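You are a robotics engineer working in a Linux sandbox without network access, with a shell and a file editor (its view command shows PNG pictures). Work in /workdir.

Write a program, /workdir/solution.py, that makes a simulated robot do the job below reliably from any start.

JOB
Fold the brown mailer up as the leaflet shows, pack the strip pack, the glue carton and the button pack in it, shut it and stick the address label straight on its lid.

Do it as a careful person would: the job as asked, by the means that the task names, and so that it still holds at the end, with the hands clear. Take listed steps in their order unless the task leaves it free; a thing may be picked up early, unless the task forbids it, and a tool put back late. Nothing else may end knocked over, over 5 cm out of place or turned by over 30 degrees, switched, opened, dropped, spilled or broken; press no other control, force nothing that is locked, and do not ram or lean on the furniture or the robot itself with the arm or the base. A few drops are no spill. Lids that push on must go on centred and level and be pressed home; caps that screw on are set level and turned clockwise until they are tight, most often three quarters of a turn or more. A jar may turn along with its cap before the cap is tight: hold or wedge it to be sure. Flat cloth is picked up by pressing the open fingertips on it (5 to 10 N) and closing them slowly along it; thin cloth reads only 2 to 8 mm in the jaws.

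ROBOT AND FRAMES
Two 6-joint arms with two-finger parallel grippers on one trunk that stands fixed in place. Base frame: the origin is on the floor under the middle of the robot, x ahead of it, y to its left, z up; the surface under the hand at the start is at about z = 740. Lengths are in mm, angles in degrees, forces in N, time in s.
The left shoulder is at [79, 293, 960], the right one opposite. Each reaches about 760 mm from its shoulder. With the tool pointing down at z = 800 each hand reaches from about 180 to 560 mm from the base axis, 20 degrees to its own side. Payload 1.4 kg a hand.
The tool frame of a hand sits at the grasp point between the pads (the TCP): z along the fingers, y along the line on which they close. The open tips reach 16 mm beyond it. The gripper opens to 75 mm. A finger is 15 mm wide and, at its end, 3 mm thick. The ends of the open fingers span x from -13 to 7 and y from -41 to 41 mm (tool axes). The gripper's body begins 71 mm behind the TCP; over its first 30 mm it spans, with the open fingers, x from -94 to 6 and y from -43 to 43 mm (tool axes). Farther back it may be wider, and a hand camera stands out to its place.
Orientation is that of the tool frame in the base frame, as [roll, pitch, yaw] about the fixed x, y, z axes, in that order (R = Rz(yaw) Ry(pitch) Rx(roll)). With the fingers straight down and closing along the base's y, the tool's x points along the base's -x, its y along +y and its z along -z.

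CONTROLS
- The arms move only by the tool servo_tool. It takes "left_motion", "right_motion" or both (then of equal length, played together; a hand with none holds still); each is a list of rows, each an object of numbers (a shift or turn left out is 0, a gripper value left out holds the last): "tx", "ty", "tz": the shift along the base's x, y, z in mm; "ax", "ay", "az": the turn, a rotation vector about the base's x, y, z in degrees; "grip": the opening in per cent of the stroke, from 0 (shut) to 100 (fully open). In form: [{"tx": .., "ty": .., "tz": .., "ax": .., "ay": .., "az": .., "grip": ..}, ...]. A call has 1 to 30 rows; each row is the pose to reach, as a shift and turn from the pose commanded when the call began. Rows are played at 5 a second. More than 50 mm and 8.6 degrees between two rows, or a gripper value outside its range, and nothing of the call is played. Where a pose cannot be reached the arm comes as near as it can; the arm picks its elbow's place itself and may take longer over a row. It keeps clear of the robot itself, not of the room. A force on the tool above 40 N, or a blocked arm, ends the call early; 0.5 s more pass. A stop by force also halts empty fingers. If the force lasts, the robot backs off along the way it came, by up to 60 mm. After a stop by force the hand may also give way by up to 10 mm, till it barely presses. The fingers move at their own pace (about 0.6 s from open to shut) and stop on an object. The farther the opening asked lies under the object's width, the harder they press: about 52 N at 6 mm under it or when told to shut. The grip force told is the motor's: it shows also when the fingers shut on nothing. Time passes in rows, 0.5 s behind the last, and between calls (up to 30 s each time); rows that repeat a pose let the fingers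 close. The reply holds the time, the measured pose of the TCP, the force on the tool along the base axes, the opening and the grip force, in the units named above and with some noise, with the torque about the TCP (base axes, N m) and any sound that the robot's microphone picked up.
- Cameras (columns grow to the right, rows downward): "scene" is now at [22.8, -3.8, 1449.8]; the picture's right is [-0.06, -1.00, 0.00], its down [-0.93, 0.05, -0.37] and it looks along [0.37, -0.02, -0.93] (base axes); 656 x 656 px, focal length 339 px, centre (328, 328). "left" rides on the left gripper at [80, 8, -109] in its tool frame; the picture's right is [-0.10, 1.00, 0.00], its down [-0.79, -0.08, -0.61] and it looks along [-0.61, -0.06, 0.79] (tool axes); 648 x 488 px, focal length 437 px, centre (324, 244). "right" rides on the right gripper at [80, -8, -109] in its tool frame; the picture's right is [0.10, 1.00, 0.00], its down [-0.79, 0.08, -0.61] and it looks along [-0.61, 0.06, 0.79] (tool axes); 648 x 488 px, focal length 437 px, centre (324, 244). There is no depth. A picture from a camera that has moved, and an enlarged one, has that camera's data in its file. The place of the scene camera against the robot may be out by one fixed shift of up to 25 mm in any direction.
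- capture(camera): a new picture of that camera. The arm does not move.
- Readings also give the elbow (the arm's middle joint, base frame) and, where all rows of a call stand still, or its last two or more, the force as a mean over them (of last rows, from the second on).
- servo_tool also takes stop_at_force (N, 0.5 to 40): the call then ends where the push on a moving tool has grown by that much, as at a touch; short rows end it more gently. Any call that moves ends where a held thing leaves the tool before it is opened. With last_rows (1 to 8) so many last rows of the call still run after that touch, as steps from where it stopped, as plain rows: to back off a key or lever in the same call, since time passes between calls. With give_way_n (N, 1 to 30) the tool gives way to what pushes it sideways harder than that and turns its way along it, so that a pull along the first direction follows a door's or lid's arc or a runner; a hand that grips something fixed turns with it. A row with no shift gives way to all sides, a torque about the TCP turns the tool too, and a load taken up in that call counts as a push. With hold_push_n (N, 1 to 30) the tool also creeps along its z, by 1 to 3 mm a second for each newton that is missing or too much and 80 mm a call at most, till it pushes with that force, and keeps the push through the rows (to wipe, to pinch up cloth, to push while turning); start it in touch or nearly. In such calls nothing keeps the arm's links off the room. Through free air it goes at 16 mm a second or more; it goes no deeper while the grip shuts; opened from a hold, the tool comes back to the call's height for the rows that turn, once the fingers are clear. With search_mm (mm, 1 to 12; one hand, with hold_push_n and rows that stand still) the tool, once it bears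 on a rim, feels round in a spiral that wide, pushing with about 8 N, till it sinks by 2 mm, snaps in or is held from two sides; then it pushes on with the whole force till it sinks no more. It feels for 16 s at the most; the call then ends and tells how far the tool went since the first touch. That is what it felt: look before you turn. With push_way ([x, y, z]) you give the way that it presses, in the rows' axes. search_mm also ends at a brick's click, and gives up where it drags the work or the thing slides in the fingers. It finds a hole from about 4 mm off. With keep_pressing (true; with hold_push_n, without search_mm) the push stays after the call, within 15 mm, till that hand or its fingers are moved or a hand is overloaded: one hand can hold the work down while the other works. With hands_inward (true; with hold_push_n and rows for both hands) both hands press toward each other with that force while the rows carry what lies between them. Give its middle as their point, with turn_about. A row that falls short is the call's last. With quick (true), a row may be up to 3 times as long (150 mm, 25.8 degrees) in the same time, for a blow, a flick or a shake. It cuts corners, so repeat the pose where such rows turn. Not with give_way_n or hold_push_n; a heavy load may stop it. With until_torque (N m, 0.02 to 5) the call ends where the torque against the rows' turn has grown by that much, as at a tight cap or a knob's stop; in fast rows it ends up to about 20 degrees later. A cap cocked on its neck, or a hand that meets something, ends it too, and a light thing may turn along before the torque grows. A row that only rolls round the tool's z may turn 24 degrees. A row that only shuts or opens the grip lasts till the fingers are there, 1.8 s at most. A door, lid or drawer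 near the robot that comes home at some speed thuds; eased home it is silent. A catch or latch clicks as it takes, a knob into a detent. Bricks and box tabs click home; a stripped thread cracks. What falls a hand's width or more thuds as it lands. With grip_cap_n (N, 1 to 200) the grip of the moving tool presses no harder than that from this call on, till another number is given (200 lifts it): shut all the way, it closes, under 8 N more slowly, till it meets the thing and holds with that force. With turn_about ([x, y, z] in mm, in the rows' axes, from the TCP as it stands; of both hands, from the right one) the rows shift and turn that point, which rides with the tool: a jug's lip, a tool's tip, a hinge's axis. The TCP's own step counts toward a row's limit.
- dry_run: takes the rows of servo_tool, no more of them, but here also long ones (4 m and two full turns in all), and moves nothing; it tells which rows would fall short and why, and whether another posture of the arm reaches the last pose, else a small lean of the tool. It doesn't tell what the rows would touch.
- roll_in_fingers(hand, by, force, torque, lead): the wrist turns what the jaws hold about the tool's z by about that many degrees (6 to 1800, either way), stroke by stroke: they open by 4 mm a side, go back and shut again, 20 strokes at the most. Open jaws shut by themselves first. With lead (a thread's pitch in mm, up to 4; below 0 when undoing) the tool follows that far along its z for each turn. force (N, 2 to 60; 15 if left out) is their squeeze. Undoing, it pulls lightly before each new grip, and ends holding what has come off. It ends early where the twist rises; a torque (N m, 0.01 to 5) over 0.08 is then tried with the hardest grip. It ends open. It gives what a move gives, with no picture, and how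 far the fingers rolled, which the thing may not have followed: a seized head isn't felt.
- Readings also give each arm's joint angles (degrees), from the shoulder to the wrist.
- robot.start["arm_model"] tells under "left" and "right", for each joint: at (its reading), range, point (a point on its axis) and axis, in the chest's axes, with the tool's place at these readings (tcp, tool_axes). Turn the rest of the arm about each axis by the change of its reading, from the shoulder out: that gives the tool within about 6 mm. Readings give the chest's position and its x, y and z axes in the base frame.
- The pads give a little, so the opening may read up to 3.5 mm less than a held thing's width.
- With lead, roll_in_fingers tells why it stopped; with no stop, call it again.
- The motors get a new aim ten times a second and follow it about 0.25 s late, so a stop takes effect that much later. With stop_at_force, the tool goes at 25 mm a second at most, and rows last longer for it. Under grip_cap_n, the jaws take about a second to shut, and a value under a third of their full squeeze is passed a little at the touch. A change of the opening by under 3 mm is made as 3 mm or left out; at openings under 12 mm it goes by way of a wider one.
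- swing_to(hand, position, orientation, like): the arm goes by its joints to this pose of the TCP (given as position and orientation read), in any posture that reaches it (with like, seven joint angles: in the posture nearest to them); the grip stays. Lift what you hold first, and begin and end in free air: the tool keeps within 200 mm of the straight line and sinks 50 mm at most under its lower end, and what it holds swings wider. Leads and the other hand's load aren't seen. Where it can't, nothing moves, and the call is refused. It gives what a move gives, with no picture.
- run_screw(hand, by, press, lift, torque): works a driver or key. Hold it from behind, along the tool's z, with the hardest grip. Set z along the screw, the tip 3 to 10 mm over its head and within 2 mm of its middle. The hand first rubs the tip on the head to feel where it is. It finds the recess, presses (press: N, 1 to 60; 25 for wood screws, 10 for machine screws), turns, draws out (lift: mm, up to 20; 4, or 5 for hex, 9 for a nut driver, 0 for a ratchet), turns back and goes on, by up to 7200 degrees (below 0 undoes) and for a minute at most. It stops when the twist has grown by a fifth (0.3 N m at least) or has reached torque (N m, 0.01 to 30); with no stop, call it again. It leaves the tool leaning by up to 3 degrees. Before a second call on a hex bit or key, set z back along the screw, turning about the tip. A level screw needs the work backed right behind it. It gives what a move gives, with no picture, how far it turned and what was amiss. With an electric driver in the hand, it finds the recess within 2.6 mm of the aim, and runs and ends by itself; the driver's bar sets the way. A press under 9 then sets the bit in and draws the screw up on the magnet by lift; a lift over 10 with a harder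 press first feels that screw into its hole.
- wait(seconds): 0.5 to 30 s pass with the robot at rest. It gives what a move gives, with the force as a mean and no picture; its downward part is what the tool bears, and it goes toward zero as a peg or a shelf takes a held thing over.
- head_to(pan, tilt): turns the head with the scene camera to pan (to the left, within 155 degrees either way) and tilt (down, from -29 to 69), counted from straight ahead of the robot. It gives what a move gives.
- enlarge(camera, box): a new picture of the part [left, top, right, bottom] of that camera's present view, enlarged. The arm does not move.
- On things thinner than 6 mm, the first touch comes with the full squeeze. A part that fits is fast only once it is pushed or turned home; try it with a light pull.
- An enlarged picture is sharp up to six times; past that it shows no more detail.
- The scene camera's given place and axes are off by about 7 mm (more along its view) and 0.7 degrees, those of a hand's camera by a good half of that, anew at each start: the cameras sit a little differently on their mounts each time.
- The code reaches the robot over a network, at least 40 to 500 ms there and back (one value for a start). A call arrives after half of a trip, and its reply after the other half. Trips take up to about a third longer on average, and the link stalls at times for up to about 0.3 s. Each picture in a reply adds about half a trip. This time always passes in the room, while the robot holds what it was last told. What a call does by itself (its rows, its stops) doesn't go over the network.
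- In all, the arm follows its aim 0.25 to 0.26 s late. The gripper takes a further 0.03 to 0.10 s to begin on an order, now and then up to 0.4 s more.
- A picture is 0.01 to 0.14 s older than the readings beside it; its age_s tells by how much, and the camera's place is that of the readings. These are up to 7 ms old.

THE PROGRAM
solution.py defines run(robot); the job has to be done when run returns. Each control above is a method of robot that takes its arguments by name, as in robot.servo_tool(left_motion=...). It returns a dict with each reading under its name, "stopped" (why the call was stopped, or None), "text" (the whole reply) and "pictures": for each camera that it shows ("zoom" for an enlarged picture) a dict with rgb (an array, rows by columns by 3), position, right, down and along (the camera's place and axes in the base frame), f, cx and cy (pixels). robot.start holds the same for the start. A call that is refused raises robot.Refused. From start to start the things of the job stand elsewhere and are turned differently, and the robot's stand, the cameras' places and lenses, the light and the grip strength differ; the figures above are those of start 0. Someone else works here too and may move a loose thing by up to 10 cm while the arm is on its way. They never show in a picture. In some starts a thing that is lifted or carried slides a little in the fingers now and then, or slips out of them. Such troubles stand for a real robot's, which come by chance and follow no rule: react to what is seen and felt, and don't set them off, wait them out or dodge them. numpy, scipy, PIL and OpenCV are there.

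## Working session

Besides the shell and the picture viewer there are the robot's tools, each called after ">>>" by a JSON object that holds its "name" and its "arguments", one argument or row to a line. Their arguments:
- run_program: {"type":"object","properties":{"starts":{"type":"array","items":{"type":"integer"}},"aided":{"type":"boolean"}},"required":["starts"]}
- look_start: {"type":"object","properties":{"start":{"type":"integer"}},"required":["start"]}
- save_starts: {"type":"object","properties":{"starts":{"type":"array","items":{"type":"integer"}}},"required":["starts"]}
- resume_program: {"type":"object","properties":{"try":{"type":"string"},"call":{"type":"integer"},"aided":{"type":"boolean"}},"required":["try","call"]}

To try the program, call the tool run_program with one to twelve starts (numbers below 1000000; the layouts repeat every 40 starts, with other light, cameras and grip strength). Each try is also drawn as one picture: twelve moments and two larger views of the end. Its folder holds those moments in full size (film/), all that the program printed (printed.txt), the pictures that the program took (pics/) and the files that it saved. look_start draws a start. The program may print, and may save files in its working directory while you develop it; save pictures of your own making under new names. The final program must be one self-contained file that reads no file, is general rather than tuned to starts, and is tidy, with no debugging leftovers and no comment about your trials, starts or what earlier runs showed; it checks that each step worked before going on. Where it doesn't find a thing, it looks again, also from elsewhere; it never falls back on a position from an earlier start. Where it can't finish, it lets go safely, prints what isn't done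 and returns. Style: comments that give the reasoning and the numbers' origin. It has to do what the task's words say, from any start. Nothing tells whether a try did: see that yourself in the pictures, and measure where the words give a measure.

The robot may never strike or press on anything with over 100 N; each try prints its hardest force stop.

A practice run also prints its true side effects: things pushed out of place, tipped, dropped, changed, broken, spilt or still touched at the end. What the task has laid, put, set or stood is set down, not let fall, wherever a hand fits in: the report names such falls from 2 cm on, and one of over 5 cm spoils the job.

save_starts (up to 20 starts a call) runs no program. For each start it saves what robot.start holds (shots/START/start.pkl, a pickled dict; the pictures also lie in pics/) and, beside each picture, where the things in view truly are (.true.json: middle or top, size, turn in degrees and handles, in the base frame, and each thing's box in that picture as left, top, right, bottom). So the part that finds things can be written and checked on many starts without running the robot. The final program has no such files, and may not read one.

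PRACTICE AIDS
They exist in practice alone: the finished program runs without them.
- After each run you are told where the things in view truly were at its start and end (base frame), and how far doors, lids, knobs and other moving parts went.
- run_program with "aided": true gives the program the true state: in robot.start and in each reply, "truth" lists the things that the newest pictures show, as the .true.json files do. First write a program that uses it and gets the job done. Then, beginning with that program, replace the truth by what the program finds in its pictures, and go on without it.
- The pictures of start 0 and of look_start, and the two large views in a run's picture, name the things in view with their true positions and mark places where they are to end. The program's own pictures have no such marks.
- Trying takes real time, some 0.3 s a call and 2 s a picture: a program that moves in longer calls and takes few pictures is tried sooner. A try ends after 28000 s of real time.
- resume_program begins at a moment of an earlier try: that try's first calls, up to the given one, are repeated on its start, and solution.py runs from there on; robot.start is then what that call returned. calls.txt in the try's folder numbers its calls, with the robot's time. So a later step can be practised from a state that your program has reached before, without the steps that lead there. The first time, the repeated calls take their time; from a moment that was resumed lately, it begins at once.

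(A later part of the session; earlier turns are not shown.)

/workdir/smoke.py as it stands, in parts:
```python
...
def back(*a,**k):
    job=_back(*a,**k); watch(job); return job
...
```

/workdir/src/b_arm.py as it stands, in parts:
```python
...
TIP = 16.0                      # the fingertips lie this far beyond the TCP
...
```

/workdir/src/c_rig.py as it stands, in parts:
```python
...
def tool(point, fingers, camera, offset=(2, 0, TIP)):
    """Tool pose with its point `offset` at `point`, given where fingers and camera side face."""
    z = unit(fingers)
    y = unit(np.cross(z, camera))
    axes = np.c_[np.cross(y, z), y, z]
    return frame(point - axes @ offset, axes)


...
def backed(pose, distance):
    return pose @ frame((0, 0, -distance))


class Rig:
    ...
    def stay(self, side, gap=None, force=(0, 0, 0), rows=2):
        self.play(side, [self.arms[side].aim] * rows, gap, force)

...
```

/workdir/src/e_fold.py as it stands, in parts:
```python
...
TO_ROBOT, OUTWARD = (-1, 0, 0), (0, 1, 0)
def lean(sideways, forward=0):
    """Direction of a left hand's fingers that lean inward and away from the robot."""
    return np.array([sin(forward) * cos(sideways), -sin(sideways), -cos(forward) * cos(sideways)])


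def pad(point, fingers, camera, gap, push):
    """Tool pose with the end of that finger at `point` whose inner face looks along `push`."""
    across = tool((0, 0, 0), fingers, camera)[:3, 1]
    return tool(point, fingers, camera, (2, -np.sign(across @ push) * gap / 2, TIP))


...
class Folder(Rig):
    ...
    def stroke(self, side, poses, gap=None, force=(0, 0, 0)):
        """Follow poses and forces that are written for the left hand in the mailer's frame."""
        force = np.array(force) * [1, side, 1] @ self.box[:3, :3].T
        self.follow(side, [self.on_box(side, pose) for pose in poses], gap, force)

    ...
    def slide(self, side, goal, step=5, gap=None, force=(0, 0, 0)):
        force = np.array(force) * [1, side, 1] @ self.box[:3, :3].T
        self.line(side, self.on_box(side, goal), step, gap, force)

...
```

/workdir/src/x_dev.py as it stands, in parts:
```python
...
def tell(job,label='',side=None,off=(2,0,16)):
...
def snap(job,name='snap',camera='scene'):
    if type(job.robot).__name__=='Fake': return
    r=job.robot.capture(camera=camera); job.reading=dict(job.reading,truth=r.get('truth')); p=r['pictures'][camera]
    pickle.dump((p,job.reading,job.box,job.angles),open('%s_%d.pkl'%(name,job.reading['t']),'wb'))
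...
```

```bash
cd /workdir && cat src/c_rig.py src/e_fold.py
```

```text
# ---------------------------------------------------------------- moving both arms

def tool(point, fingers, camera, offset=(2, 0, TIP)):
    """Tool pose with its point `offset` at `point`, given where fingers and camera side face."""
    z = unit(fingers)
    y = unit(np.cross(z, camera))
    axes = np.c_[np.cross(y, z), y, z]
    return frame(point - axes @ offset, axes)


def mirrored(side, pose):
    """Poses are written for the left hand; this gives the same for either."""
    flip = np.diag([1, side, 1, 1])
    return flip @ pose @ flip


def raised(pose, height):
    return frame((0, 0, height)) @ pose


def backed(pose, distance):
    return pose @ frame((0, 0, -distance))


class Rig:
    """The two arms, what is known to stand round them, and the ways to move them."""

    def __init__(self, robot):
        self.robot, self.reading = robot, robot.start
        self.arms = {side: Arm(side, robot.start) for side in (LEFT, RIGHT)}
        self.box = None         # the mailer's pose
        self.angles = {}        # and the angles of its creases
        self.obstacles = {}     # name: (pose, outline, height)

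    def actual(self, side):
        arm = self.arms[side]
        return arm.true(arm.joints(self.reading))[0][0]

    def play(self, sides, postures, gap=None, force=(0, 0, 0)):
        """Take one arm, or a pair, through these postures; gap and force may change by row."""
        if np.isscalar(sides):
            sides, postures = [sides], [postures]
        arms, count = [self.arms[side] for side in sides], len(postures[0])
        rows, last = [], [arm.command for arm in arms]
        forces = np.broadcast_to(force, (len(arms), count, 3))
        for k in range(count):
            poses = [arm.order(q[k], push[k]) for arm, q, push in zip(arms, postures, forces)]
            # servo_tool allows 50 mm and 8.6 degrees a row.
            parts = max(rows_needed(a, b, 49, 8.4) for a, b in zip(last, poses))
            width = None if gap is None else np.broadcast_to(gap, count)[k]
            rows += [([blend(a, b, (n + 1) / parts) for a, b in zip(last, poses)], width)
                     for n in range(parts)]
            last = poses
        for first in range(0, len(rows), 30):
            batch = rows[first:first + 30]
            self.reading = self.robot.servo_tool(**{
                arm.name + '_motion': [arm.row(poses[n], width) for poses, width in batch]
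                for n, arm in enumerate(arms)})
            for arm, pose in zip(arms, batch[-1][0]):
                arm.command, arm.gap = pose, arm.gap if gap is None else batch[-1][1]
            if self.reading['stopped'] or 'short by' in self.reading['text']:
                for arm in arms:
                    arm.resync(self.reading)
                raise Failed('an arm was stopped on its way')

    def follow(self, side, poses, gap=None, force=(0, 0, 0)):
        postures, miss = self.arms[side].solve(poses)
        if miss.max() > 2:
            raise Failed(f'the {self.arms[side].name} arm cannot reach its work')
        self.play(side, postures, gap, force)

    def line(self, side, goal, step=15, gap=None, force=(0, 0, 0)):
        """Straight to the goal, step mm a row."""
        start = self.arms[side].pose()
        count = rows_needed(start, goal, step, 6)
        self.follow(side, [blend(start, goal, (k + 1) / count) for k in range(count)], gap, force)

    def stay(self, side, gap=None, force=(0, 0, 0), rows=2):
        self.play(side, [self.arms[side].aim] * rows, gap, force)

    def room(self, side, postures, gap, angles=None, ignore=()):
        """The clearance of an arm in these postures from each thing round it."""
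        centres, radii = self.arms[side].balls(postures, gap)
        other = self.arms[-side]
        (theirs,), their_radii = other.balls(other.aim, other.gap)
        big, their_big = radii > 8, their_radii > 8
        apart = norm(centres[:, big, None] - theirs[their_big], axis=3) - their_radii[their_big]
        # The plate that carries the arms reaches to x = 160, at z = 875 to 895.
        plate = np.hypot(np.maximum(centres[..., 0] - 160, 0),
                         np.maximum(np.abs(centres[..., 2] - 885) - 10, 0))
        gaps = {'arm': apart.min(2) - radii[big], 'plate': (plate - radii)[:, :-5],
                'table': centres[..., 2] - radii - TABLE}
        slabs = dict(self.obstacles)
        if self.box is not None:
            for name, pose in panel_frames(self.box, {**self.angles, **(angles or {})}).items():
                slabs[name] = (pose, PANELS[name][3], CARD)
        for name, slab in slabs.items():
            gaps[name] = slab_distance(*slab, centres) - radii
        return {name: gap.min(1) for name, gap in gaps.items() if name not in ignore}

    def parked(self, side):
        """Beside the mailer and high enough to pass over feeder, packs and side walls."""
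        return mirrored(side, tool((290, 390, TABLE + 190), (0, 0, -1), (-1, 0, 0)))

    def travel(self, side, goal, gap):
        """Through free air to the goal, by the route that keeps best clear of everything."""
        arm, best = self.arms[side], (-np.inf, None)
        start, width = arm.pose(), max(gap, arm.gap)
        ways = [(0, 0, 0), (0, 0, 50), (0, 0, 110), (-50, 0, 80), (0, side * 70, 60),
                (-60, side * 110, 110)]
        poses = [frame(way) @ end for end in (start, goal) for way in ways]
        stops, miss = arm.solve(poses + [self.parked(side)])
        if miss[len(ways)] > 2:
            raise Failed(f'the {arm.name} arm cannot reach its work')
        stops[0] = arm.aim
        routes = [[0, k, *via, k + len(ways), len(ways)] for via in ([], [-1]) for k in range(len(ways))]
        for route in routes:
            path = [arm.aim]
            for q in stops[route[1:]]:
                path += list(np.linspace(path[-1], q, int(np.ceil(np.abs(q - path[-1]).max() / 5)) + 1)[1:])
            clear = np.min(list(self.room(side, path, width).values()), 0)
            # The arm cuts corners, so 30 mm are asked for, but less near the route's ends.
            tips = arm.true(path)[0][:, :3, 3]
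            wanted = np.minimum(30, np.minimum(clear[0] + norm(tips - tips[0], axis=1) / 4,
                                               clear[-1] + norm(tips - tips[-1], axis=1) / 4))
            score = (clear - wanted).min() - len(path) / 10
            if score > best[0]:
                best = (score, path, clear)
            if (clear - wanted).min() > -1:
                break
        if best[2].min() < min(0, best[2][0], best[2][-1]) - 1:
            raise Failed(f'the {arm.name} arm has no free way')
        self.play(side, best[1], gap)

    def park(self, *sides):
        for side in sides:
            self.travel(side, self.parked(side), self.arms[side].gap)


# ---------------------------------------------------------------- folding

TO_ROBOT, OUTWARD = (-1, 0, 0), (0, 1, 0)


def lean(sideways, forward=0):
    """Direction of a left hand's fingers that lean inward and away from the robot."""
    return np.array([sin(forward) * cos(sideways), -sin(sideways), -cos(forward) * cos(sideways)])


def pad(point, fingers, camera, gap, push):
    """Tool pose with the end of that finger at `point` whose inner face looks along `push`."""
    across = tool((0, 0, 0), fingers, camera)[:3, 1]
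    return tool(point, fingers, camera, (2, -np.sign(across @ push) * gap / 2, TIP))


def ramp(x, *knots):
    """Piecewise linear in x through the (x, y) knots."""
    return np.interp(x, *zip(*knots))


class Folder(Rig):

    def on_box(self, side, pose):
        return self.box @ mirrored(side, pose)

    def stroke(self, side, poses, gap=None, force=(0, 0, 0)):
        """Follow poses and forces that are written for the left hand in the mailer's frame."""
        force = np.array(force) * [1, side, 1] @ self.box[:3, :3].T
        self.follow(side, [self.on_box(side, pose) for pose in poses], gap, force)

    def push(self, side, poses, ways, load, most, gap=None, extra=(0, 0, 0), rows=4):
        """A stroke against a crease. The arm is so soft that a newton holds it back by up to 8 mm,
        so the load along `ways` is learnt from the lag every few rows and made up for."""
        arm, ways = self.arms[side], np.array(ways, float)
        extra = np.broadcast_to(extra, ways.shape)
        for part in np.array_split(np.arange(len(poses)), np.ceil(len(poses) / rows)):
            self.stroke(side, [poses[k] for k in part], gap, load * ways[part] + extra[part])
            way = self.box[:3, :3] @ (ways[part[-1]] * [1, side, 1])
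            lag = (carry(arm.pose(), (0, 0, TIP)) - carry(self.actual(side), (0, 0, TIP))) @ way
            load = np.clip(load + 0.8 * lag / arm.give(way), 0, most); tell(self,'load %.1f'%load,side)
        return load

    def slide(self, side, goal, step=5, gap=None, force=(0, 0, 0)):
        force = np.array(force) * [1, side, 1] @ self.box[:3, :3].T
        self.line(side, self.on_box(side, goal), step, gap, force)

    def reach(self, side, goal, gap):
        self.travel(side, self.on_box(side, goal), gap)

    def hold(self, side, u, v, fingers, camera=TO_ROBOT, force=20, gap=0, above=25):
        """Press the card on the table with the fingertips."""
        spot = tool((u, v, CARD), fingers, camera)
        self.reach(side, raised(spot, above), gap)
        self.slide(side, spot, 8)
        self.stay(side, force=(0, 0, -force))

    def let_go(self, side):
        self.stay(side, rows=1)
        self.line(side, raised(self.arms[side].pose(), 30), 10)

    def rub_front(self, side, v, hinge, push, lift, angle, aim=0, tilt=8, follow=0):
        """Rub the blank's front edge up with a finger's pad, round the crease at u = hinge."""
        radius, gap = hinge + 139, 60

        def at(a, out=0, up=0):
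            point = (hinge - radius * cos(a) - out, v, radius * sin(a) + up)
            return pad(point, lean(0.5 * a, tilt - follow * a), OUTWARD, gap, (1, 0, 0))

        self.reach(side, at(0, 10, 25), gap)
        self.slide(side, at(0, 8), 6)
        self.stay(side, force=(0, 0, -2), rows=1)
        self.stroke(side, [at(0, 0, -1)] * 3, force=[(push * k / 3, 0, -2) for k in (1, 2, 3)]); tell(self,'push',side,(2,35,16))
        arc = span(0, angle, 250 / radius)[1:]
        for part in np.array_split(arc, 3):
            along, across = np.c_[cos(part), 0 * part - aim, -sin(part)], np.c_[sin(part), 0 * part, cos(part)]
            self.stroke(side, [at(a) for a in part],
                        force=push * along + lift * np.minimum(part / 12, 1)[:, None] * across); tell(self,'up %d'%part[-1],side,(2,35,16))
        return at

    def crease_back(self, s):
        self.hold(-s, 108, 35, lean(30, 10), (-0.3, 1, 0), 25); tell(self,'hold',-s)
        at = self.rub_front(s, 55, FLOOR_U, 9, 1.5, 48, 0.2, follow=0.6)
        back = span(48, 20, 3)
        self.stroke(s, [at(a) for a in back], force=[(3 * cos(a), 0, -3 * sin(a)) for a in back]); tell(self,'eased')
        self.slide(s, at(20, 15), 8); tell(self,'off')
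        self.let_go(-s); tell(self,'free')

    def raise_lid(self, s):
        """Slip one finger under a wing and roll the hand with the lid until the wall is past upright."""
        def fork(a, out=0, drop=0, gap=60, tip=0):
            slope = ramp(a + tip, (13, 25), (50, 15), (90, 5), (120, 0), (140, -15))
            t = ramp(a + tip, (20, 10), (90, -28))
            fingers = (sin(t) * cos(slope), -cos(t) * cos(slope), -sin(slope))
            grip = pad((205, 112, -drop), fingers, TO_ROBOT, gap, (0, 0, 1))
            return crease('front', -tip) @ crease('back', a) @ backed(grip, out)

        def behind(a, out=0, drop=0):
            point = carry(crease('back', a), (160, 85 + out, -drop))
            return tool(point, lean(ramp(a, (100, 55), (150, 25)), 4), TO_ROBOT, (7, 0, TIP))

        self.hold(-s, -84, 0, lean(10, 8), (-0.3, 1, 0), 27, above=60); tell(self,'hold',-s)
        self.angles['back'] = 13
        self.reach(s, fork(13, 80, 27), 60)
        self.slide(s, fork(13, 0, 27), 8); tell(self,'under',s)
        arc = span(0, 52, 2.5)
        for part in np.array_split(arc, 2):
            self.stroke(s, [fork(13 + min(a, 12), tip=a) for a in part], force=[(-sin(a), 0, cos(a)) for a in part]); tell(self,'tip',s)
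        self.stroke(s, [fork(13 + max(a - 30, 0) / 2, tip=a, drop=max(0, 20 - a)) for a in span(52, 10, 3)]); tell(self,'down',s)
        self.let_go(-s); tell(self,'free',s)
        self.slide(s, fork(13, 0, 27), 8); tell(self,'under',s)
        self.hold(-s, -35, 0, lean(10, 15), (-0.3, 1, 0), 27, above=60); tell(self,'hold',-s)
        arc = span(13, 98, 4)
        self.stroke(s, [fork(a) for a in arc], force=[(-1.5 * sin(a), 0, 1.5 * cos(a)) for a in arc]); tell(self,'up',s)
        gaps = [48, 36, 24, 12, 0, 0]
        self.stroke(s, [fork(98, gap=max(gap, CARD)) for gap in gaps], gaps); tell(self,'pinched %.1f'%self.reading['left_finger_gap'],s)
        self.angles['back'] = 98
        self.let_go(-s); tell(self,'free',s)
        self.reach(-s, behind(140, 110, 30), 0)
        for part in np.array_split(span(98, 140, 3), 3):
            self.stroke(s, [fork(a, gap=CARD) for a in part], force=(0, 0, -3)); tell(self,'up %d'%part[-1],s)
        self.angles['back'] = 135
        self.slide(-s, behind(140, 0, 30), 12)
        self.slide(-s, behind(140), 6, force=(0, 0, -3)); tell(self,'taken',-s)
        self.stay(s, gap=30, rows=3); tell(self,'opened',s)
        self.slide(s, fork(140, 75, 13, 30), 12); tell(self,'out',s)
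        for part in np.array_split(span(140, 176, 4), 2):
            self.stroke(-s, [behind(a) for a in part], force=(0, 0, -3)); tell(self,'up %d'%part[-1],-s)
        self.stay(-s, force=(0, 0, -8), rows=10); tell(self,'flat',-s)
        for part in np.array_split(span(172, 78, 5), 3):
            self.stroke(-s, [behind(a) for a in part]); tell(self,'up %d'%part[-1],-s)
        self.slide(-s, behind(78, 85), 15); tell(self,'out')
        self.angles['back'] = 90

    def drag(self, goal, spots):
        """Slide the mailer to a new pose under the fingertips of both hands."""
        sides, press = (LEFT, RIGHT), 10
        for side in sides:
            self.hold(side, *spots[side], lean(5, 10), (-0.3, 1, 0), press)
        grips = [inv(self.box) @ self.arms[side].pose() for side in sides]
        # The card follows only some 78 % of the fingers' way.
        count = rows_needed(self.box, goal, 8, 2.5)
        way = [blend(self.box, goal, share) for share in np.linspace(0, 1.28, count + 2)[1:]]
        forces = [0.45 * press * unit((way[-1] @ grip - self.box @ grip)[:3, 3]) - (0, 0, press)
                  for grip in grips]
        self.play(sides, [self.arms[side].solve([pose @ grip for pose in way])[0]
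                          for side, grip in zip(sides, grips)], force=np.array(forces)[:, None])
        self.box = goal
        self.play(sides, [self.arms[side].solve([raised(way[-1] @ grip, z) for z in (0, 10, 20, 30)])[0]
                          for side, grip in zip(sides, grips)])

    def fold_front(self, s):
        self.hold(-s, 18, 57, lean(26, 10), (0.1, 1, 0), 24); tell(self,'hold',-s); snap(self)

        def push(a, out=0):
            radius = 58
            point = carry(crease('front', a), (-FLOOR_U - radius, 55, 0))
            if a < 70:      # the wall's edge lies against the pad, 15 mm over its end
                point[::2] = -FLOOR_U - 73 * cos(a) - out, max(3, 73 * sin(a) - 14)
            return pad(point, lean(ramp(a, (30, 10), (110, 38)), ramp(a, (50, 8), (110, 20))), OUTWARD, 30, (1, 0, 0))
        self.reach(s, raised(push(12, 12), 30), 30)
        self.slide(s, push(12, 12), 6)
        arc = span(12, 76, 4)
        load = self.push(s, [push(a) for a in arc], [(sin(max(a, 70)), 0, cos(max(a, 70))) for a in arc], 1.5, 7)
        truth_look(self,False)
        arc = np.r_[span(80, 156, 4), [156] * 4]
        self.push(s, [push(a) for a in arc], [(sin(a + 8), 0, cos(a + 8)) for a in arc], load, 11)
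        self.stroke(s, [push(a) for a in span(150, 72, 6)]); tell(self,'back',s)
        self.line(s, raised(self.arms[s].pose(), 40)); self.angles['front'] = 88
        self.let_go(-s); tell(self,'free')

    def fold_ear(self, s, wall):
        name, end = (wall + ' ear', LEFT), 1 if wall == 'back' else -1
        self.hold(-s, -25, 40, lean(15, 16), TO_ROBOT, 20); snap(self); tell(self,'hold',-s)
        standing = crease(wall, self.angles[wall])

        def way(e):
            return (standing @ crease(name, e))[:3, 2]

        def behind(e, out=0):
            point = carry(standing @ crease(name, e), (end * (FLOOR_U + 28), 150, -5 - out))
            if wall == 'back':
                fingers = lean(ramp(e, (0, 45), (90, 30), (150, 12)), ramp(e, (20, 10), (90, 24), (150, 38)))
                camera = (-1, -ramp(e, (0, 0.2), (70, 1.2), (140, 3)), 0)
            else:
                fingers = lean(ramp(e, (0, 5), (90, 18)), 12)
                camera = (-1, -ramp(e, (0, 2.6), (90, 2), (150, 1.2)), 0)
            return tool(point, fingers, camera)

        first = self.angles.get((name[0], s), 0) - 4
        self.reach(s, backed(behind(first, 22 if wall == 'back' else 14), 60), 0); tell(self,'before',s)
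        self.slide(s, behind(first, 22 if wall == 'back' else 14), 10); tell(self,'behind %d'%first,s)
        self.slide(s, behind(first), 10)
        arc = np.r_[span(first, 162, 8), [162] * 3]
        self.push(s, [behind(e) for e in arc], [way(e) for e in arc], 0.8, 3.5)
        self.stroke(s, [behind(e) for e in span(150, 66, 10)]); tell(self,'back',s)
        self.angles[name[0], s] = 85
        self.slide(s, backed(behind(66, 5), 70), 14); tell(self,'out',s)

    def straighten(self, s, wall):
        """Folding the ears has drawn the wall outward: push it upright, where the ears stop it."""
        def behind(a, out=0):
            if wall == 'front':
                point = carry(crease(wall, a), (-FLOOR_U - 52, 75, -5 - out))
                return tool(point, lean(15, 12), (-0.7, -1, 0))
            point = carry(crease(wall, a), (FLOOR_U + 100, 115, -5 - out))
            return tool(point, lean(68, 14), (-1, 0, 0))

        first = self.angles[wall] - 5
        self.reach(s, backed(behind(first, 15), 60), 0); tell(self,'before',s)
        self.slide(s, behind(first, 15), 10)
        arc = np.r_[span(first, 100, 6), [100] * 2]
        self.push(s, [behind(a) for a in arc], [crease(wall, a)[:3, 2] for a in arc], 1, 3)
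        self.slide(s, behind(75, 8), 8); tell(self,'back',s)
        self.slide(s, backed(behind(75, 12), 70), 14); tell(self,'out',s)

    def lift_chain(self, s, u=0):
        hinge, radius, gap = 185, 75.5, 40

        def at(a, out=0, up=0):
            point = (u, hinge + radius * cos(a) + out, radius * sin(a) + up + ramp(a, (0, 0), (20, 8), (50, 0)))
            return pad(point, lean(8 - 0.7 * a, 8 + a / 6), TO_ROBOT, gap, (0, -1, 0))

        self.reach(s, at(0, 10, 25), gap)
        self.slide(s, at(0, 8), 6)
        self.stay(s, force=(0, 0, -2), rows=1)
        self.stroke(s, [at(0, 0, -1)] * 3, force=[(0, -2 * k, -2) for k in (1, 2, 3)]); tell(self,'push',s)
        for part in np.array_split(span(0, 66, 3)[1:], 4):
            self.stroke(s, [at(a) for a in part],
                        force=[6 * np.array([0, -cos(a), -sin(a)]) + 1.6 * min(a / 15, 1) * np.array([0, -sin(a), cos(a)]) for a in part]); tell(self,'up %d'%part[-1],s)
        back = span(66, 24, 6)
        self.stroke(s, [at(a) for a in back], force=[(0, -1.5 * cos(a), -1.5 * sin(a)) for a in back])
        self.slide(s, at(24, 14), 8); tell(self,'off',s)
        self.slide(s, at(24, 14, 40), 10)

    def roll(self, s):
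        outer, top, inner = (('outer', LEFT), ('top', LEFT), ('inner', LEFT))

        def at(v, z, gap, forward=22):
            return pad((-5, v, z), lean(0, forward), TO_ROBOT, gap, (0, 1, 0))

        def raising(a, gap, out=0):
            curl = ramp(a, (0, 8), (25, 20))
            fold = crease(outer, max(a, 0)) @ crease(top, curl) @ crease(inner, curl)
            _, v, z = carry(fold, (0, 258, 0))
            return at(v + 7 + out, max(6, z - 18), gap, ramp(a, (0, 10), (60, 22)))

        self.reach(s, raised(raising(0, 0, 14), 50), 0)
        self.slide(s, raising(0, 0, 14), 10); tell(self,'beside',s)
        for arc in np.array_split(np.r_[0, 0, span(0, 64, 4)], 3):
            gaps = ramp(arc, (28, 0), (64, 75))
            self.stroke(s, [raising(a, gap) for a, gap in zip(arc, gaps)], gaps, [(0, -ramp(a, (0, 1), (15, 2), (60, 1.4)), 0) for a in arc]); tell(self,'raised',s)
        folds = [crease(outer, o) @ crease(top, t) @ crease(inner, i) for o, t, i in
                 [(o, 20, 20) for o in span(68, 90, 4.5)] + [(90, t, 20) for t in span(28, 90, 8)] + [(90, 90, 28)]]
        self.push(s, [at(*carry(fold, (0, 237, -1))[1:], 75) for fold in folds], [fold[:3, 2] for fold in folds], 1.6, 5)
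        spots = [carry(crease(outer, 90) @ crease(top, 90) @ crease(inner, i), (0, 237, 0))[1:] for i in span(34, 90, 5)]
        gaps = [111 - v + ramp(k, (0, 15), (4, 0), (10, 0), (12, -3)) for k, (v, z) in enumerate(spots)]
        for part in np.array_split(np.arange(len(spots)), 3):
            self.stroke(s, [at(*spots[k], gaps[k]) for k in part], [gaps[k] for k in part], (0, -2, -3)); tell(self,'gap %.0f'%self.reading[self.arms[s].name+'_finger_gap'],s)
        self.stay(s, force=(0, -2, -10), rows=5); tell(self,'pressed',s); snap(self,'roll',self.arms[s].name)
        self.stay(s, gap=30, rows=4); tell(self,'open',s)
        self.slide(s, backed(at(90, 25, 30), 80), 12); tell(self,'out',s)
```

```bash
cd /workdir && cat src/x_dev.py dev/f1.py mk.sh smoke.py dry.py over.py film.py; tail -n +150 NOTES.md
```

```text
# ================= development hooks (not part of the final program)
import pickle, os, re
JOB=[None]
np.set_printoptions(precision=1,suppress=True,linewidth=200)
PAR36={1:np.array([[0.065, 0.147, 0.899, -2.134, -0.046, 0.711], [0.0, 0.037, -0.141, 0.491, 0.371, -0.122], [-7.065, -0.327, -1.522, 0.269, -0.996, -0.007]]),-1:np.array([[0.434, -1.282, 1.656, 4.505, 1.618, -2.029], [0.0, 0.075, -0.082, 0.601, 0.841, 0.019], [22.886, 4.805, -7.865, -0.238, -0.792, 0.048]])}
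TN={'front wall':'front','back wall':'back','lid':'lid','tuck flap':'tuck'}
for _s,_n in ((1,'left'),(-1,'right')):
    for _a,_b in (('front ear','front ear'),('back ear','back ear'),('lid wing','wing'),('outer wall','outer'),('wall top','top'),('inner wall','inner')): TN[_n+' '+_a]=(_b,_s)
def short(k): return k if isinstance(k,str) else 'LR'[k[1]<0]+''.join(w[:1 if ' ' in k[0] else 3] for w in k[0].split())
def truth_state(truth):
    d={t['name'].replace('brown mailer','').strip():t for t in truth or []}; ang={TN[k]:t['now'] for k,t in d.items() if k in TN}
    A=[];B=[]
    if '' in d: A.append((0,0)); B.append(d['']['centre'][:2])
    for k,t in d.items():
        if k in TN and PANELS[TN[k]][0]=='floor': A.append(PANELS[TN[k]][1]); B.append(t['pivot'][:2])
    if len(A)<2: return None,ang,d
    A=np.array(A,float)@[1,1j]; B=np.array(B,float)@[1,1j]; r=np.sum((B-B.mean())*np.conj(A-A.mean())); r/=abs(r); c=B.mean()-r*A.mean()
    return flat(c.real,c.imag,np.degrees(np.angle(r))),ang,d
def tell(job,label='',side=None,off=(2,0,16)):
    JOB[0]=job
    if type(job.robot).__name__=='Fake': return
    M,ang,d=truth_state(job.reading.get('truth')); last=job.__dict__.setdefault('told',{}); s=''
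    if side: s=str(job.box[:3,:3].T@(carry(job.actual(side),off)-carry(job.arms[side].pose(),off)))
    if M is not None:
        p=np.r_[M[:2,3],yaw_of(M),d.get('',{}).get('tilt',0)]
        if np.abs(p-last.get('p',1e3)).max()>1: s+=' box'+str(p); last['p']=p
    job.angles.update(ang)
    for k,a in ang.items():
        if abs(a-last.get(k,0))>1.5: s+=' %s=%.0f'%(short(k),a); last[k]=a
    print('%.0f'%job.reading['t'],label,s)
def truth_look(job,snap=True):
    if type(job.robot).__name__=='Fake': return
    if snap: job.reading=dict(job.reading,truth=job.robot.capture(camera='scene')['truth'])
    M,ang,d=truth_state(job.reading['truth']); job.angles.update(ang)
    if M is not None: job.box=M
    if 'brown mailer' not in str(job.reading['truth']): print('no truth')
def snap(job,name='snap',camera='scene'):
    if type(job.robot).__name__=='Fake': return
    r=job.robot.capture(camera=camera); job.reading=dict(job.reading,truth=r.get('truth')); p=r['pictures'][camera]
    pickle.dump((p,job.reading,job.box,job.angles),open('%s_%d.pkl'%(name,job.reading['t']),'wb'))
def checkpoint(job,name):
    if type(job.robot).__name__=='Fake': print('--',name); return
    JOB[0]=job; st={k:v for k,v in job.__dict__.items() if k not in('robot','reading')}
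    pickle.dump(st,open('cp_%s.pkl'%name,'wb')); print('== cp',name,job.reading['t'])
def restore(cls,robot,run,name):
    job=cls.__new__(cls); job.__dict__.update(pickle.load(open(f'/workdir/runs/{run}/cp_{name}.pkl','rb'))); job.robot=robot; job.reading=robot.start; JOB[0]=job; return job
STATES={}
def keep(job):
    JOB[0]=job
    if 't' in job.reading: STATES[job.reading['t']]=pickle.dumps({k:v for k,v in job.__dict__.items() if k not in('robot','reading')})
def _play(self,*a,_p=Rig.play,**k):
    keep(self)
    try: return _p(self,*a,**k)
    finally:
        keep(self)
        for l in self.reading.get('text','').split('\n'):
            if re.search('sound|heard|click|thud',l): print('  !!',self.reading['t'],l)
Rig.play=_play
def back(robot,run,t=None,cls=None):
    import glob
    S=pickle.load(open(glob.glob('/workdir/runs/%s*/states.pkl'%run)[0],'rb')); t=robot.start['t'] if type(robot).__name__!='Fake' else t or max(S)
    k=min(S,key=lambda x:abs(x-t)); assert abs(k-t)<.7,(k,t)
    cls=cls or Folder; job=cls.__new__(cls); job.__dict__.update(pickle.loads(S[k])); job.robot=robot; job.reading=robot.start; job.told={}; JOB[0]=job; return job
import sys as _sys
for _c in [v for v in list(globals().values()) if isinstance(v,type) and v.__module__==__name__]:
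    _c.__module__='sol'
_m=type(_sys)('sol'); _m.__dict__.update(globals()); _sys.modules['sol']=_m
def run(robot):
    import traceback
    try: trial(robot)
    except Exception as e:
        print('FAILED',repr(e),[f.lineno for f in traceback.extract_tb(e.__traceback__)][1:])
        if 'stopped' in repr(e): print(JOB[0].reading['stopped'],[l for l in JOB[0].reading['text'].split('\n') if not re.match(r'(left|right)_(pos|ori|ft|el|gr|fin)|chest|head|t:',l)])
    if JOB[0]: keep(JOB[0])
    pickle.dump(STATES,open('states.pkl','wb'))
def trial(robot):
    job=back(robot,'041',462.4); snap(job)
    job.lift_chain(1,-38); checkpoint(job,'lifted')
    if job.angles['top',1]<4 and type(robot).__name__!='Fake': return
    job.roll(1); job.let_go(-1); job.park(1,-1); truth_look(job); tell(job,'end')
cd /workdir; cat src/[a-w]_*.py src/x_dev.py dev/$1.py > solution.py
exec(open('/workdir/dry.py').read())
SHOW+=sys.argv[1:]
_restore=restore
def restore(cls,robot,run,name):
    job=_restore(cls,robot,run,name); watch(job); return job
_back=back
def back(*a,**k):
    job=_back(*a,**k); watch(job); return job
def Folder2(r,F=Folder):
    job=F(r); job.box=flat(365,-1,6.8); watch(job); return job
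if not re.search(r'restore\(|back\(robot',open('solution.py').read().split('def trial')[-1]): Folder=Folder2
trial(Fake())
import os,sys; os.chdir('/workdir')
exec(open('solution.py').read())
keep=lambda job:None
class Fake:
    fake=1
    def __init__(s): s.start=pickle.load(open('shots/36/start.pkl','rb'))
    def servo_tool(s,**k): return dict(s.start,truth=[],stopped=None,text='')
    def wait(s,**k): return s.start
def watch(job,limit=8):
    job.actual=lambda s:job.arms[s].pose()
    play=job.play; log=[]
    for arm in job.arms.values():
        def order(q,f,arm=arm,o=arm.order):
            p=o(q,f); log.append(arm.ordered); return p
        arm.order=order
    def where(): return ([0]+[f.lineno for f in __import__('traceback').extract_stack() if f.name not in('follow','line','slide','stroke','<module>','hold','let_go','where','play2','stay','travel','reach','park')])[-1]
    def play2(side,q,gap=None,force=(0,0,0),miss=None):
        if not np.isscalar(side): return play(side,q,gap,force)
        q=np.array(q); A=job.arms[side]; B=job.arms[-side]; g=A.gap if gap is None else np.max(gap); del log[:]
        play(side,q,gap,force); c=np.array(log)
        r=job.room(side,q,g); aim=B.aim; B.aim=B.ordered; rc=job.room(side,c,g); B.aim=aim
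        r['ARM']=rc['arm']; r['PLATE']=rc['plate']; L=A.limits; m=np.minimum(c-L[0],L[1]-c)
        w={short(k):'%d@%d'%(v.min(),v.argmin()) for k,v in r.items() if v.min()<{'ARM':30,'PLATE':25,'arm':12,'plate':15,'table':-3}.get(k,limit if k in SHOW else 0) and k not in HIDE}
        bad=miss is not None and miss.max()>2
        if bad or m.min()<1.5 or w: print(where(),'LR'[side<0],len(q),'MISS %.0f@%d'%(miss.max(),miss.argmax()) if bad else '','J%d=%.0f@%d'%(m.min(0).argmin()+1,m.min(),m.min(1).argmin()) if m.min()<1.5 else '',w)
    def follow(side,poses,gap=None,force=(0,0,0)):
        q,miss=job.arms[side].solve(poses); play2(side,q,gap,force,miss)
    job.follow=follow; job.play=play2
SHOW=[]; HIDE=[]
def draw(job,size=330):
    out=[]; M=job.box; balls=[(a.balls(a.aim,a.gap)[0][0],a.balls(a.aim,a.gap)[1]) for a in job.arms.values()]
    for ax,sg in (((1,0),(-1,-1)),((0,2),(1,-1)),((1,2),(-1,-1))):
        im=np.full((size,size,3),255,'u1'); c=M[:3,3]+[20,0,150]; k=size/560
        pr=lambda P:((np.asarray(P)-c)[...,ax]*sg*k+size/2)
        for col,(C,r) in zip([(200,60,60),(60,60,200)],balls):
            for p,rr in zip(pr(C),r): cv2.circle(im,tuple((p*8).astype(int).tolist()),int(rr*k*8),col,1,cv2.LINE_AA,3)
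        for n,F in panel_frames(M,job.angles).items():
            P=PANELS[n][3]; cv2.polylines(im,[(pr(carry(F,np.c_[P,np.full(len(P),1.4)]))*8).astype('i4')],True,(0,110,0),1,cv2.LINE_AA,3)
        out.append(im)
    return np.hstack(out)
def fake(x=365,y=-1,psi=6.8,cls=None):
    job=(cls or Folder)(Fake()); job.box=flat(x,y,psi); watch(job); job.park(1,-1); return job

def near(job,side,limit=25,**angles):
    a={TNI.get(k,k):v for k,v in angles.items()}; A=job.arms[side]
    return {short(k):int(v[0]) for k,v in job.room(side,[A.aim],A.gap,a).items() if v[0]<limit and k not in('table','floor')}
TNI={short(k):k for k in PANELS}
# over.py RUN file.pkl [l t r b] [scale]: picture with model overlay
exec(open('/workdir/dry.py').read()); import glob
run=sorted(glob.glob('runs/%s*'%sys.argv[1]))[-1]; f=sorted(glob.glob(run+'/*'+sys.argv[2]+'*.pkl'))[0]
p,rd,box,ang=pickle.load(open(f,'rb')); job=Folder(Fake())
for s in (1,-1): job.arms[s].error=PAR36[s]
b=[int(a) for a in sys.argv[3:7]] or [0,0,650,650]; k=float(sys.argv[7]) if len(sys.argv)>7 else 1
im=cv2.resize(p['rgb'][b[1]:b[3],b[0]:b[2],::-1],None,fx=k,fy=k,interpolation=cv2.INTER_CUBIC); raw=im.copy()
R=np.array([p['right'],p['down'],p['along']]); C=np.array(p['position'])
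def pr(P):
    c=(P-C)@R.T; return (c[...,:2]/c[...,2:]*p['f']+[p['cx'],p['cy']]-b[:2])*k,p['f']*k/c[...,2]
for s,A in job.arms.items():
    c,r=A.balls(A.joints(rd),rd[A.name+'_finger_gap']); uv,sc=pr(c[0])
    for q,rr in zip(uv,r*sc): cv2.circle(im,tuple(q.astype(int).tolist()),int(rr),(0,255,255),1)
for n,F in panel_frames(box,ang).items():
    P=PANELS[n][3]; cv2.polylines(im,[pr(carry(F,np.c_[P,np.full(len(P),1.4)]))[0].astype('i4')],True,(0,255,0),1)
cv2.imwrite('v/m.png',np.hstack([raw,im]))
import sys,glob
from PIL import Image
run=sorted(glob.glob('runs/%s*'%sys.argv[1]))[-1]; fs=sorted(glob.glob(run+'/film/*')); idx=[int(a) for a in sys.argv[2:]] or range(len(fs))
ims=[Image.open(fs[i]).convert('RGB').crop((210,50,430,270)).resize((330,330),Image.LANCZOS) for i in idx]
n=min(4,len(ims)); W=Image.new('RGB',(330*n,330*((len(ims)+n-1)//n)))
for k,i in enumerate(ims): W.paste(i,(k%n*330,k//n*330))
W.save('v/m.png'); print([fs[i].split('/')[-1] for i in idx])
```

```bash
cd /workdir && ls runs/044_start36 runs/044_start36/film && cat runs/044_start36/printed.txt | tail -40 && python3 over.py 044 roll 0 0 648 488 1
```

```text
runs/044_start36:
calls.txt
cp_lifted.pkl
film
film.png
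pics
printed.txt
roll_506.pkl
snap_462.pkl
solution.py
states.pkl

runs/044_start36/film:
00_461s.png
01_461s.png
02_463s.png
03_463s.png
04_489s.png
05_489s.png
06_516s.png
07_516s.png
08_525s.png
09_525s.png
10_525s.png
11_525s.png
470 push [-2.1  3.9  0.6] box[412.4   7.6  -6.6   0. ] Rfe=87 front=82 Rbe=85 back=86 Lfe=80
472 up 18 [-2.2 -3.2 -3. ] Linn=7 Ltop=8 Lout=3
474 up 36 [-2.5 -0.5 -2.4] Linn=15 Ltop=15
476 up 51 [-2.5  0.7 -2.5] Linn=26 Ltop=21 Lout=-0 Lbe=83
478 up 66 [-2.7  2.2 -2.3] Linn=41
481 off [-3.7 -5.1 -5.1] Linn=15 Ltop=6
== cp lifted 482.7
486 beside [-3.6  0.7  2.6]
489 raised [-4.8 -1.7 -3.4] Linn=27 Ltop=14 Lout=4
491 raised [-3.6  0.7 -2.6] Linn=40 Ltop=23 Lout=22
493 raised [-3.3  1.9 -4.7] Linn=50 Ltop=26 Lout=41
494 load 1.2 [-3.1 -1.4 -1.6] Lfe=84 Lout=62 back=84
496 load 1.4 [-2.2 -0.7  1.3] Linn=54 Lfe=87 Lout=74 Lbe=87
497 load 1.4 [-3.3  1.1 -0.2] Linn=75 Lout=76
499 load 2.8 [-2.3 -6.3  5.4] Linn=90 Ltop=24 Lout=84 Lfe=101 Lbe=89 front=84
501 gap 40 [-3.2 -4.  -2.6] Linn=120 Lout=90 Lfe=90
503 gap 26 [-2.8 -2.8  1.2] Linn=128 Ltop=31
505 gap 8 [-2.6 -0.5  1.4] Linn=123 Ltop=57
506 pressed [-3.3 -0.6  1. ] Linn=121 Ltop=59
508 open [-12.   -0.9 -11.8] Linn=119 Ltop=49
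511 out [ 0.3 -0.1 -0.1] Linn=72 Lfe=85 Ltop=30 Lout=52 Lbe=83
525 end  Lout=51Traceback (most recent call last):
  File "/workdir/over.py", line 13, in <module>
    for q,rr in zip(uv,r*sc): cv2.circle(im,tuple(q.astype(int).tolist()),int(rr),(0,255,255),1)
                              ~~~~~~~~~~^^^^^^^^^^^^^^^^^^^^^^^^^^^^^^^^^^^^^^^^^^^^^^^^^^^^^^^^
cv2.error: OpenCV(4.12.0) /io/opencv/modules/imgproc/src/drawing.cpp:1912: error: (-215:Assertion failed) radius >= 0 && thickness <= MAX_THICKNESS && 0 <= shift && shift <= XY_SHIFT in function 'circle'
```

View /workdir/v/m.png

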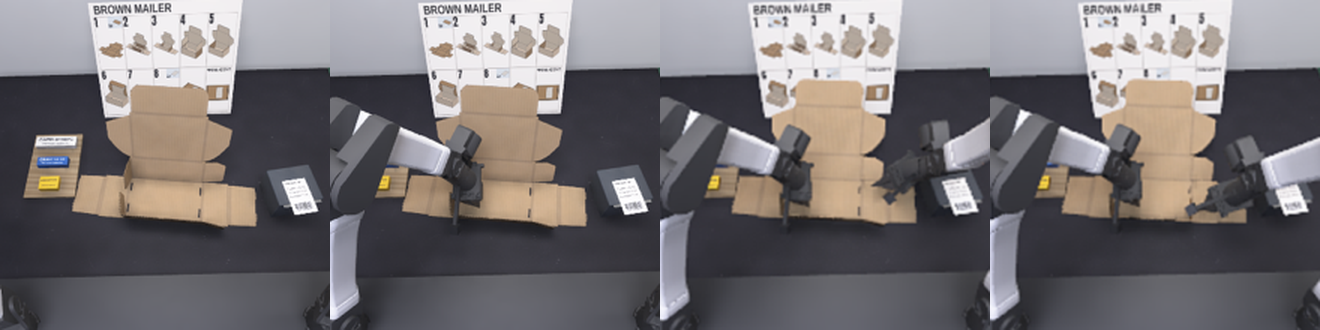

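```bash
cd /workdir && sed -i 's/for q,rr in zip(uv,r\*sc): cv2/for q,rr in zip(uv,r*sc):\n        if 0<rr<2000 and abs(q).max()<1e4: cv2/' over.py && ls runs/044_start36/pics && python3 over.py 044 roll 0 0 648 488 1
```

```text
267_scene.json
267_scene.png
293_left.json
293_left.png
302_scene.json
302_scene.png
```

View /workdir/v/m.png

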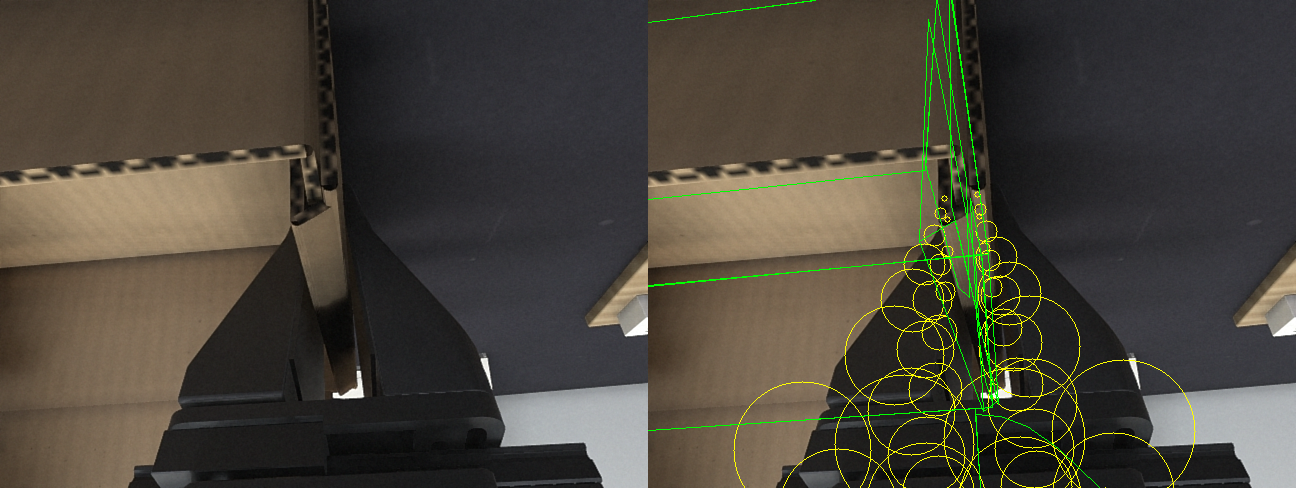

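```bash
cd /workdir; tail -42 runs/044_start36/calls.txt | cut -c1-110
```

```text
204 442.2 s servo_tool
205 443.6 s servo_tool
206 447.6 s servo_tool
207 452.6 s servo_tool
208 452.9 s capture
209 459.2 s servo_tool
210 460.8 s servo_tool
211 462.4 s servo_tool
212 462.7 s capture
213 465.7 s servo_tool
214 467.5 s servo_tool
215 468.5 s servo_tool
216 469.9 s servo_tool
217 471.9 s servo_tool
218 473.9 s servo_tool
219 475.7 s servo_tool
220 477.5 s servo_tool
221 479.9 s servo_tool
222 481.1 s servo_tool
223 482.7 s servo_tool
224 484.5 s servo_tool
225 486.5 s servo_tool
226 488.7 s servo_tool
227 490.6 s servo_tool
228 492.6 s servo_tool
229 494.2 s servo_tool
230 495.9 s servo_tool
231 497.4 s servo_tool
232 499.1 s servo_tool
233 501.4 s servo_tool
234 503.0 s servo_tool
235 504.6 s servo_tool
236 506.4 s servo_tool
237 506.6 s capture
238 508.4 s servo_tool
239 510.6 s servo_tool
240 512.0 s servo_tool
241 513.4 s servo_tool
242 516.4 s servo_tool
243 523.4 s servo_tool
244 524.6 s servo_tool
245 524.9 s capture
```

```bash
cd /workdir && cat > dev/f1.py <<'E'
def trial(robot):
    job=back(robot,'044',503.0); s=1
    def at(u,z,gap,forward,v=109.7): return tool((u,v,z),lean(0,forward),TO_ROBOT,(7,gap/2,TIP)) if 0 else pad((u,v-gap,z),lean(0,forward),TO_ROBOT,gap,(0,1,0))
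    tell(job,'start',s)
    job.slide(s,at(25,30,24,42),6); tell(job,'leaned',s)
    job.stroke(s,[at(25,30,g,42) for g in (18,13,10,10)],[18,13,10,10]); tell(job,'gap %.1f'%job.reading['left_finger_gap'],s); snap(job,'a','left')
    for z in (24,18,13,9):
        job.slide(s,at(25,z,10,42),2,force=(0,0,-3)); tell(job,'z%d'%z,s)
    for f in (8,14,20,25):
        job.stay(s,force=(0,0,-f),rows=3); tell(job,'f%d %s'%(f,job.reading['left_force']),s)
    snap(job,'b','left')
    job.stay(s,rows=2); job.stay(s,gap=30,rows=4); tell(job,'open',s)
    job.slide(s, backed(at(25, 20, 30,42), 100), 12); tell(job,'out',s)
E
sh mk.sh f1; python3 smoke.py lid tuck back | grep -v floor
```

```text
770 L 5   {'Ltop': '0@4', 'Linn': '-1@1'}
771 L 4   {'Linn': '-3@2'}
773 L 3   {'Ltop': '-1@2', 'Linn': '-6@0'}
773 L 4   {'Lout': '-4@3', 'Ltop': '-4@3', 'Linn': '-7@3'}
773 L 3   {'Lfe': '0@2', 'Lout': '-7@2', 'Ltop': '-7@2', 'Linn': '-8@1'}
773 L 3   {'Lfe': '-3@2', 'Lout': '-7@2', 'Ltop': '-7@0', 'Linn': '-8@0'}
775 L 3   {'Lfe': '-3@0', 'Lout': '-7@0', 'Ltop': '-7@0', 'Linn': '-8@0'}
775 L 3   {'Lfe': '-3@0', 'Lout': '-7@0', 'Ltop': '-7@0', 'Linn': '-8@0'}
775 L 3   {'Lfe': '-3@0', 'Lout': '-7@0', 'Ltop': '-7@0', 'Linn': '-8@0'}
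775 L 3   {'Lfe': '-3@0', 'Lout': '-7@0', 'Ltop': '-7@0', 'Linn': '-8@0'}
777 L 2   {'Lfe': '-3@0', 'Lout': '-7@0', 'Ltop': '-7@0', 'Linn': '-8@0'}
777 L 4   {'Lfe': '-3@0', 'Lout': '-7@0', 'Ltop': '-7@0', 'Linn': '-8@0'}
778 L 10   {'Lfe': '0@0', 'Lout': '-5@0', 'Ltop': '-5@0', 'Linn': '-4@0'}
```

>>> {"name": "resume_program", "arguments": {
  "try": "044_start36",
  "call": 234,
  "aided": true
}}

```text
start 36: the program ran to its end; ended at 507 s after 2 calls; force stops 0; side effects: ml box is still touched; ml box left side is still touched; ml box left inner is still touched; picture: runs/045_start36/film.png
truly, at the start (base frame, mm): brown mailer middle [365.0, -1.0, 741.0], turned -83.0 degrees; strip pack middle [617.0, 342.0, 757.0], turned -90.0 degrees; brown mailer inside top [369.0, 0.0, 743.0], turned -83.0 degrees; glue carton middle [542.0, 343.0, 757.0], turned -90.0 degrees; button pack middle [467.0, 343.0, 757.0], turned -90.0 degrees; address label middle [374.0, -343.0, 815.0], turned -82.0 degrees; brown mailer right front ear middle [280.0, -147.0, 741.0], turned to -0.0 degrees (shut 90.0, open 0.0); brown mailer right outer wall middle [382.0, -145.0, 741.0], turned to 0.0 degrees (shut 90.0, open 0.0); brown mailer front wall middle [263.0, -13.0, 741.0], turned to 0.0 degrees (shut 90.0, open 0.0); brown mailer right wall top middle [387.0, -184.0, 741.0], turned to 0.0 degrees (shut 90.0, open 0.0); brown mailer right inner wall middle [391.0, -223.0, 741.0], turned to 0.0 degrees (shut 90.0, open 0.0); brown mailer right back ear middle [482.0, -123.0, 741.0], turned to 0.0 degrees (shut 90.0, open 0.0); brown mailer back wall middle [467.0, 11.0, 741.0], turned to -0.0 degrees (shut 90.0, open 0.0); brown mailer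 left front ear middle [248.0, 121.0, 741.0], turned to -0.0 degrees (shut 90.0, open 0.0); label feeder middle [406.0, -338.0, 777.0], turned -82.0 degrees; brown mailer left outer wall middle [348.0, 143.0, 741.0], turned to 0.0 degrees (shut 90.0, open 0.0)
truly, at the end (base frame, mm): brown mailer middle [413.0, 7.0, 741.0], turned -97.0 degrees; strip pack middle [617.0, 342.0, 757.0], turned -90.0 degrees; brown mailer inside top [417.0, 6.0, 743.0], turned -97.0 degrees; button pack middle [467.0, 342.0, 757.0], turned -90.0 degrees; address label middle [374.0, -343.0, 815.0], turned -82.0 degrees; brown mailer left outer wall middle [427.0, 114.0, 778.0], turned to 90.4 degrees (shut 90.0, open 0.0); brown mailer left inner wall middle [426.0, 107.0, 782.0], turned to 120.8 degrees (shut 90.0, open 0.0); brown mailer left front ear middle [386.0, 116.0, 780.0], turned to 90.0 degrees (shut 90.0, open 0.0); brown mailer left wall top middle [426.0, 111.0, 816.0], turned to 57.3 degrees (shut 90.0, open 0.0); brown mailer left back ear middle [466.0, 106.0, 780.0], turned to 90.0 degrees (shut 90.0, open 0.0); brown mailer right front ear middle [359.0, -94.0, 780.0], turned to 86.6 degrees (shut 90.0, open 0.0); brown mailer front wall middle [343.0, 15.0, 777.0], turned to 82.9 degrees (shut 90.0, open 0.0); brown mailer right back ear middle [440.0, -105.0, 780.0], turned to 85.1 degrees (shut 90.0, open 0.0); brown mailer right outer wall middle [395.0, -137.0, 742.0], turned to 0.0 degrees (shut 90.0, open 0.0); brown mailer back wall middle [483.0, -2.0, 778.0], turned to 83.6 degrees (shut 90.0, open 0.0); brown mailer left lid wing middle [511.0, 120.0, 879.0], turned to -0.3 degrees (shut 90.0, open 0.0)
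truly, parts that move: brown mailer right front ear turns from 90 (shut) to 0 (open) degrees: -0 at the start, -0 to 87.2 on the way, 86.6 at the end; brown mailer right outer wall turns from 90 (shut) to 0 (open) degrees: 0 at the start, 0 to 0 on the way, 0 at the end; brown mailer front wall turns from 90 (shut) to 0 (open) degrees: 0 at the start, 0 to 83.7 on the way, 82.9 at the end; brown mailer right wall top turns from 90 (shut) to 0 (open) degrees: 0 at the start, 0 to 0.3 on the way, 0.3 at the end; brown mailer right inner wall turns from 90 (shut) to 0 (open) degrees: 0 at the start, 0 to 0 on the way, 0 at the end; brown mailer right back ear turns from 90 (shut) to 0 (open) degrees: 0 at the start, 0 to 85.2 on the way, 85.1 at the end; brown mailer back wall turns from 90 (shut) to 0 (open) degrees: -0 at the start, -0 to 85.8 on the way, 83.6 at the end; brown mailer left front ear turns from 90 (shut) to 0 (open) degrees: -0 at the start, -0 to 100.9 on the way, 90 at the end
503 start [-2.8 -2.8  1.2] box[412.2   7.2  -6.7   0. ] Linn=128 Lout=90 Lfe=90 Ltop=31 Lbe=90 Rfe=87 front=83 Rbe=85 back=84
505 leaned [-23.4   0.2  -9.7] Linn=126 Ltop=37
FAILED Failed('an arm was stopped on its way') [771, 456, 357, 743, 351]
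stopped in row 4 (left hand): the held thing left the tool; the commanded pose is now the measured one ['left_force: [0.6, -0.7, -0.2]', 'left_joint angles: [30.5, 29.8, 0.0, 125.1, -9.2, 103.6, 18.1]', 'right_force: [-0.2, -2.1, 5.0]', 'right_joint angles: [35.8, 33.6, 0.0, 116.7, 3.4, 86.7, 47.1]', "left joints allow a turn about the tool's z of: [140.0, -100.0]", 'stopped in row 4 (left hand): the held thing left the tool; the commanded pose is now the measured one']
```

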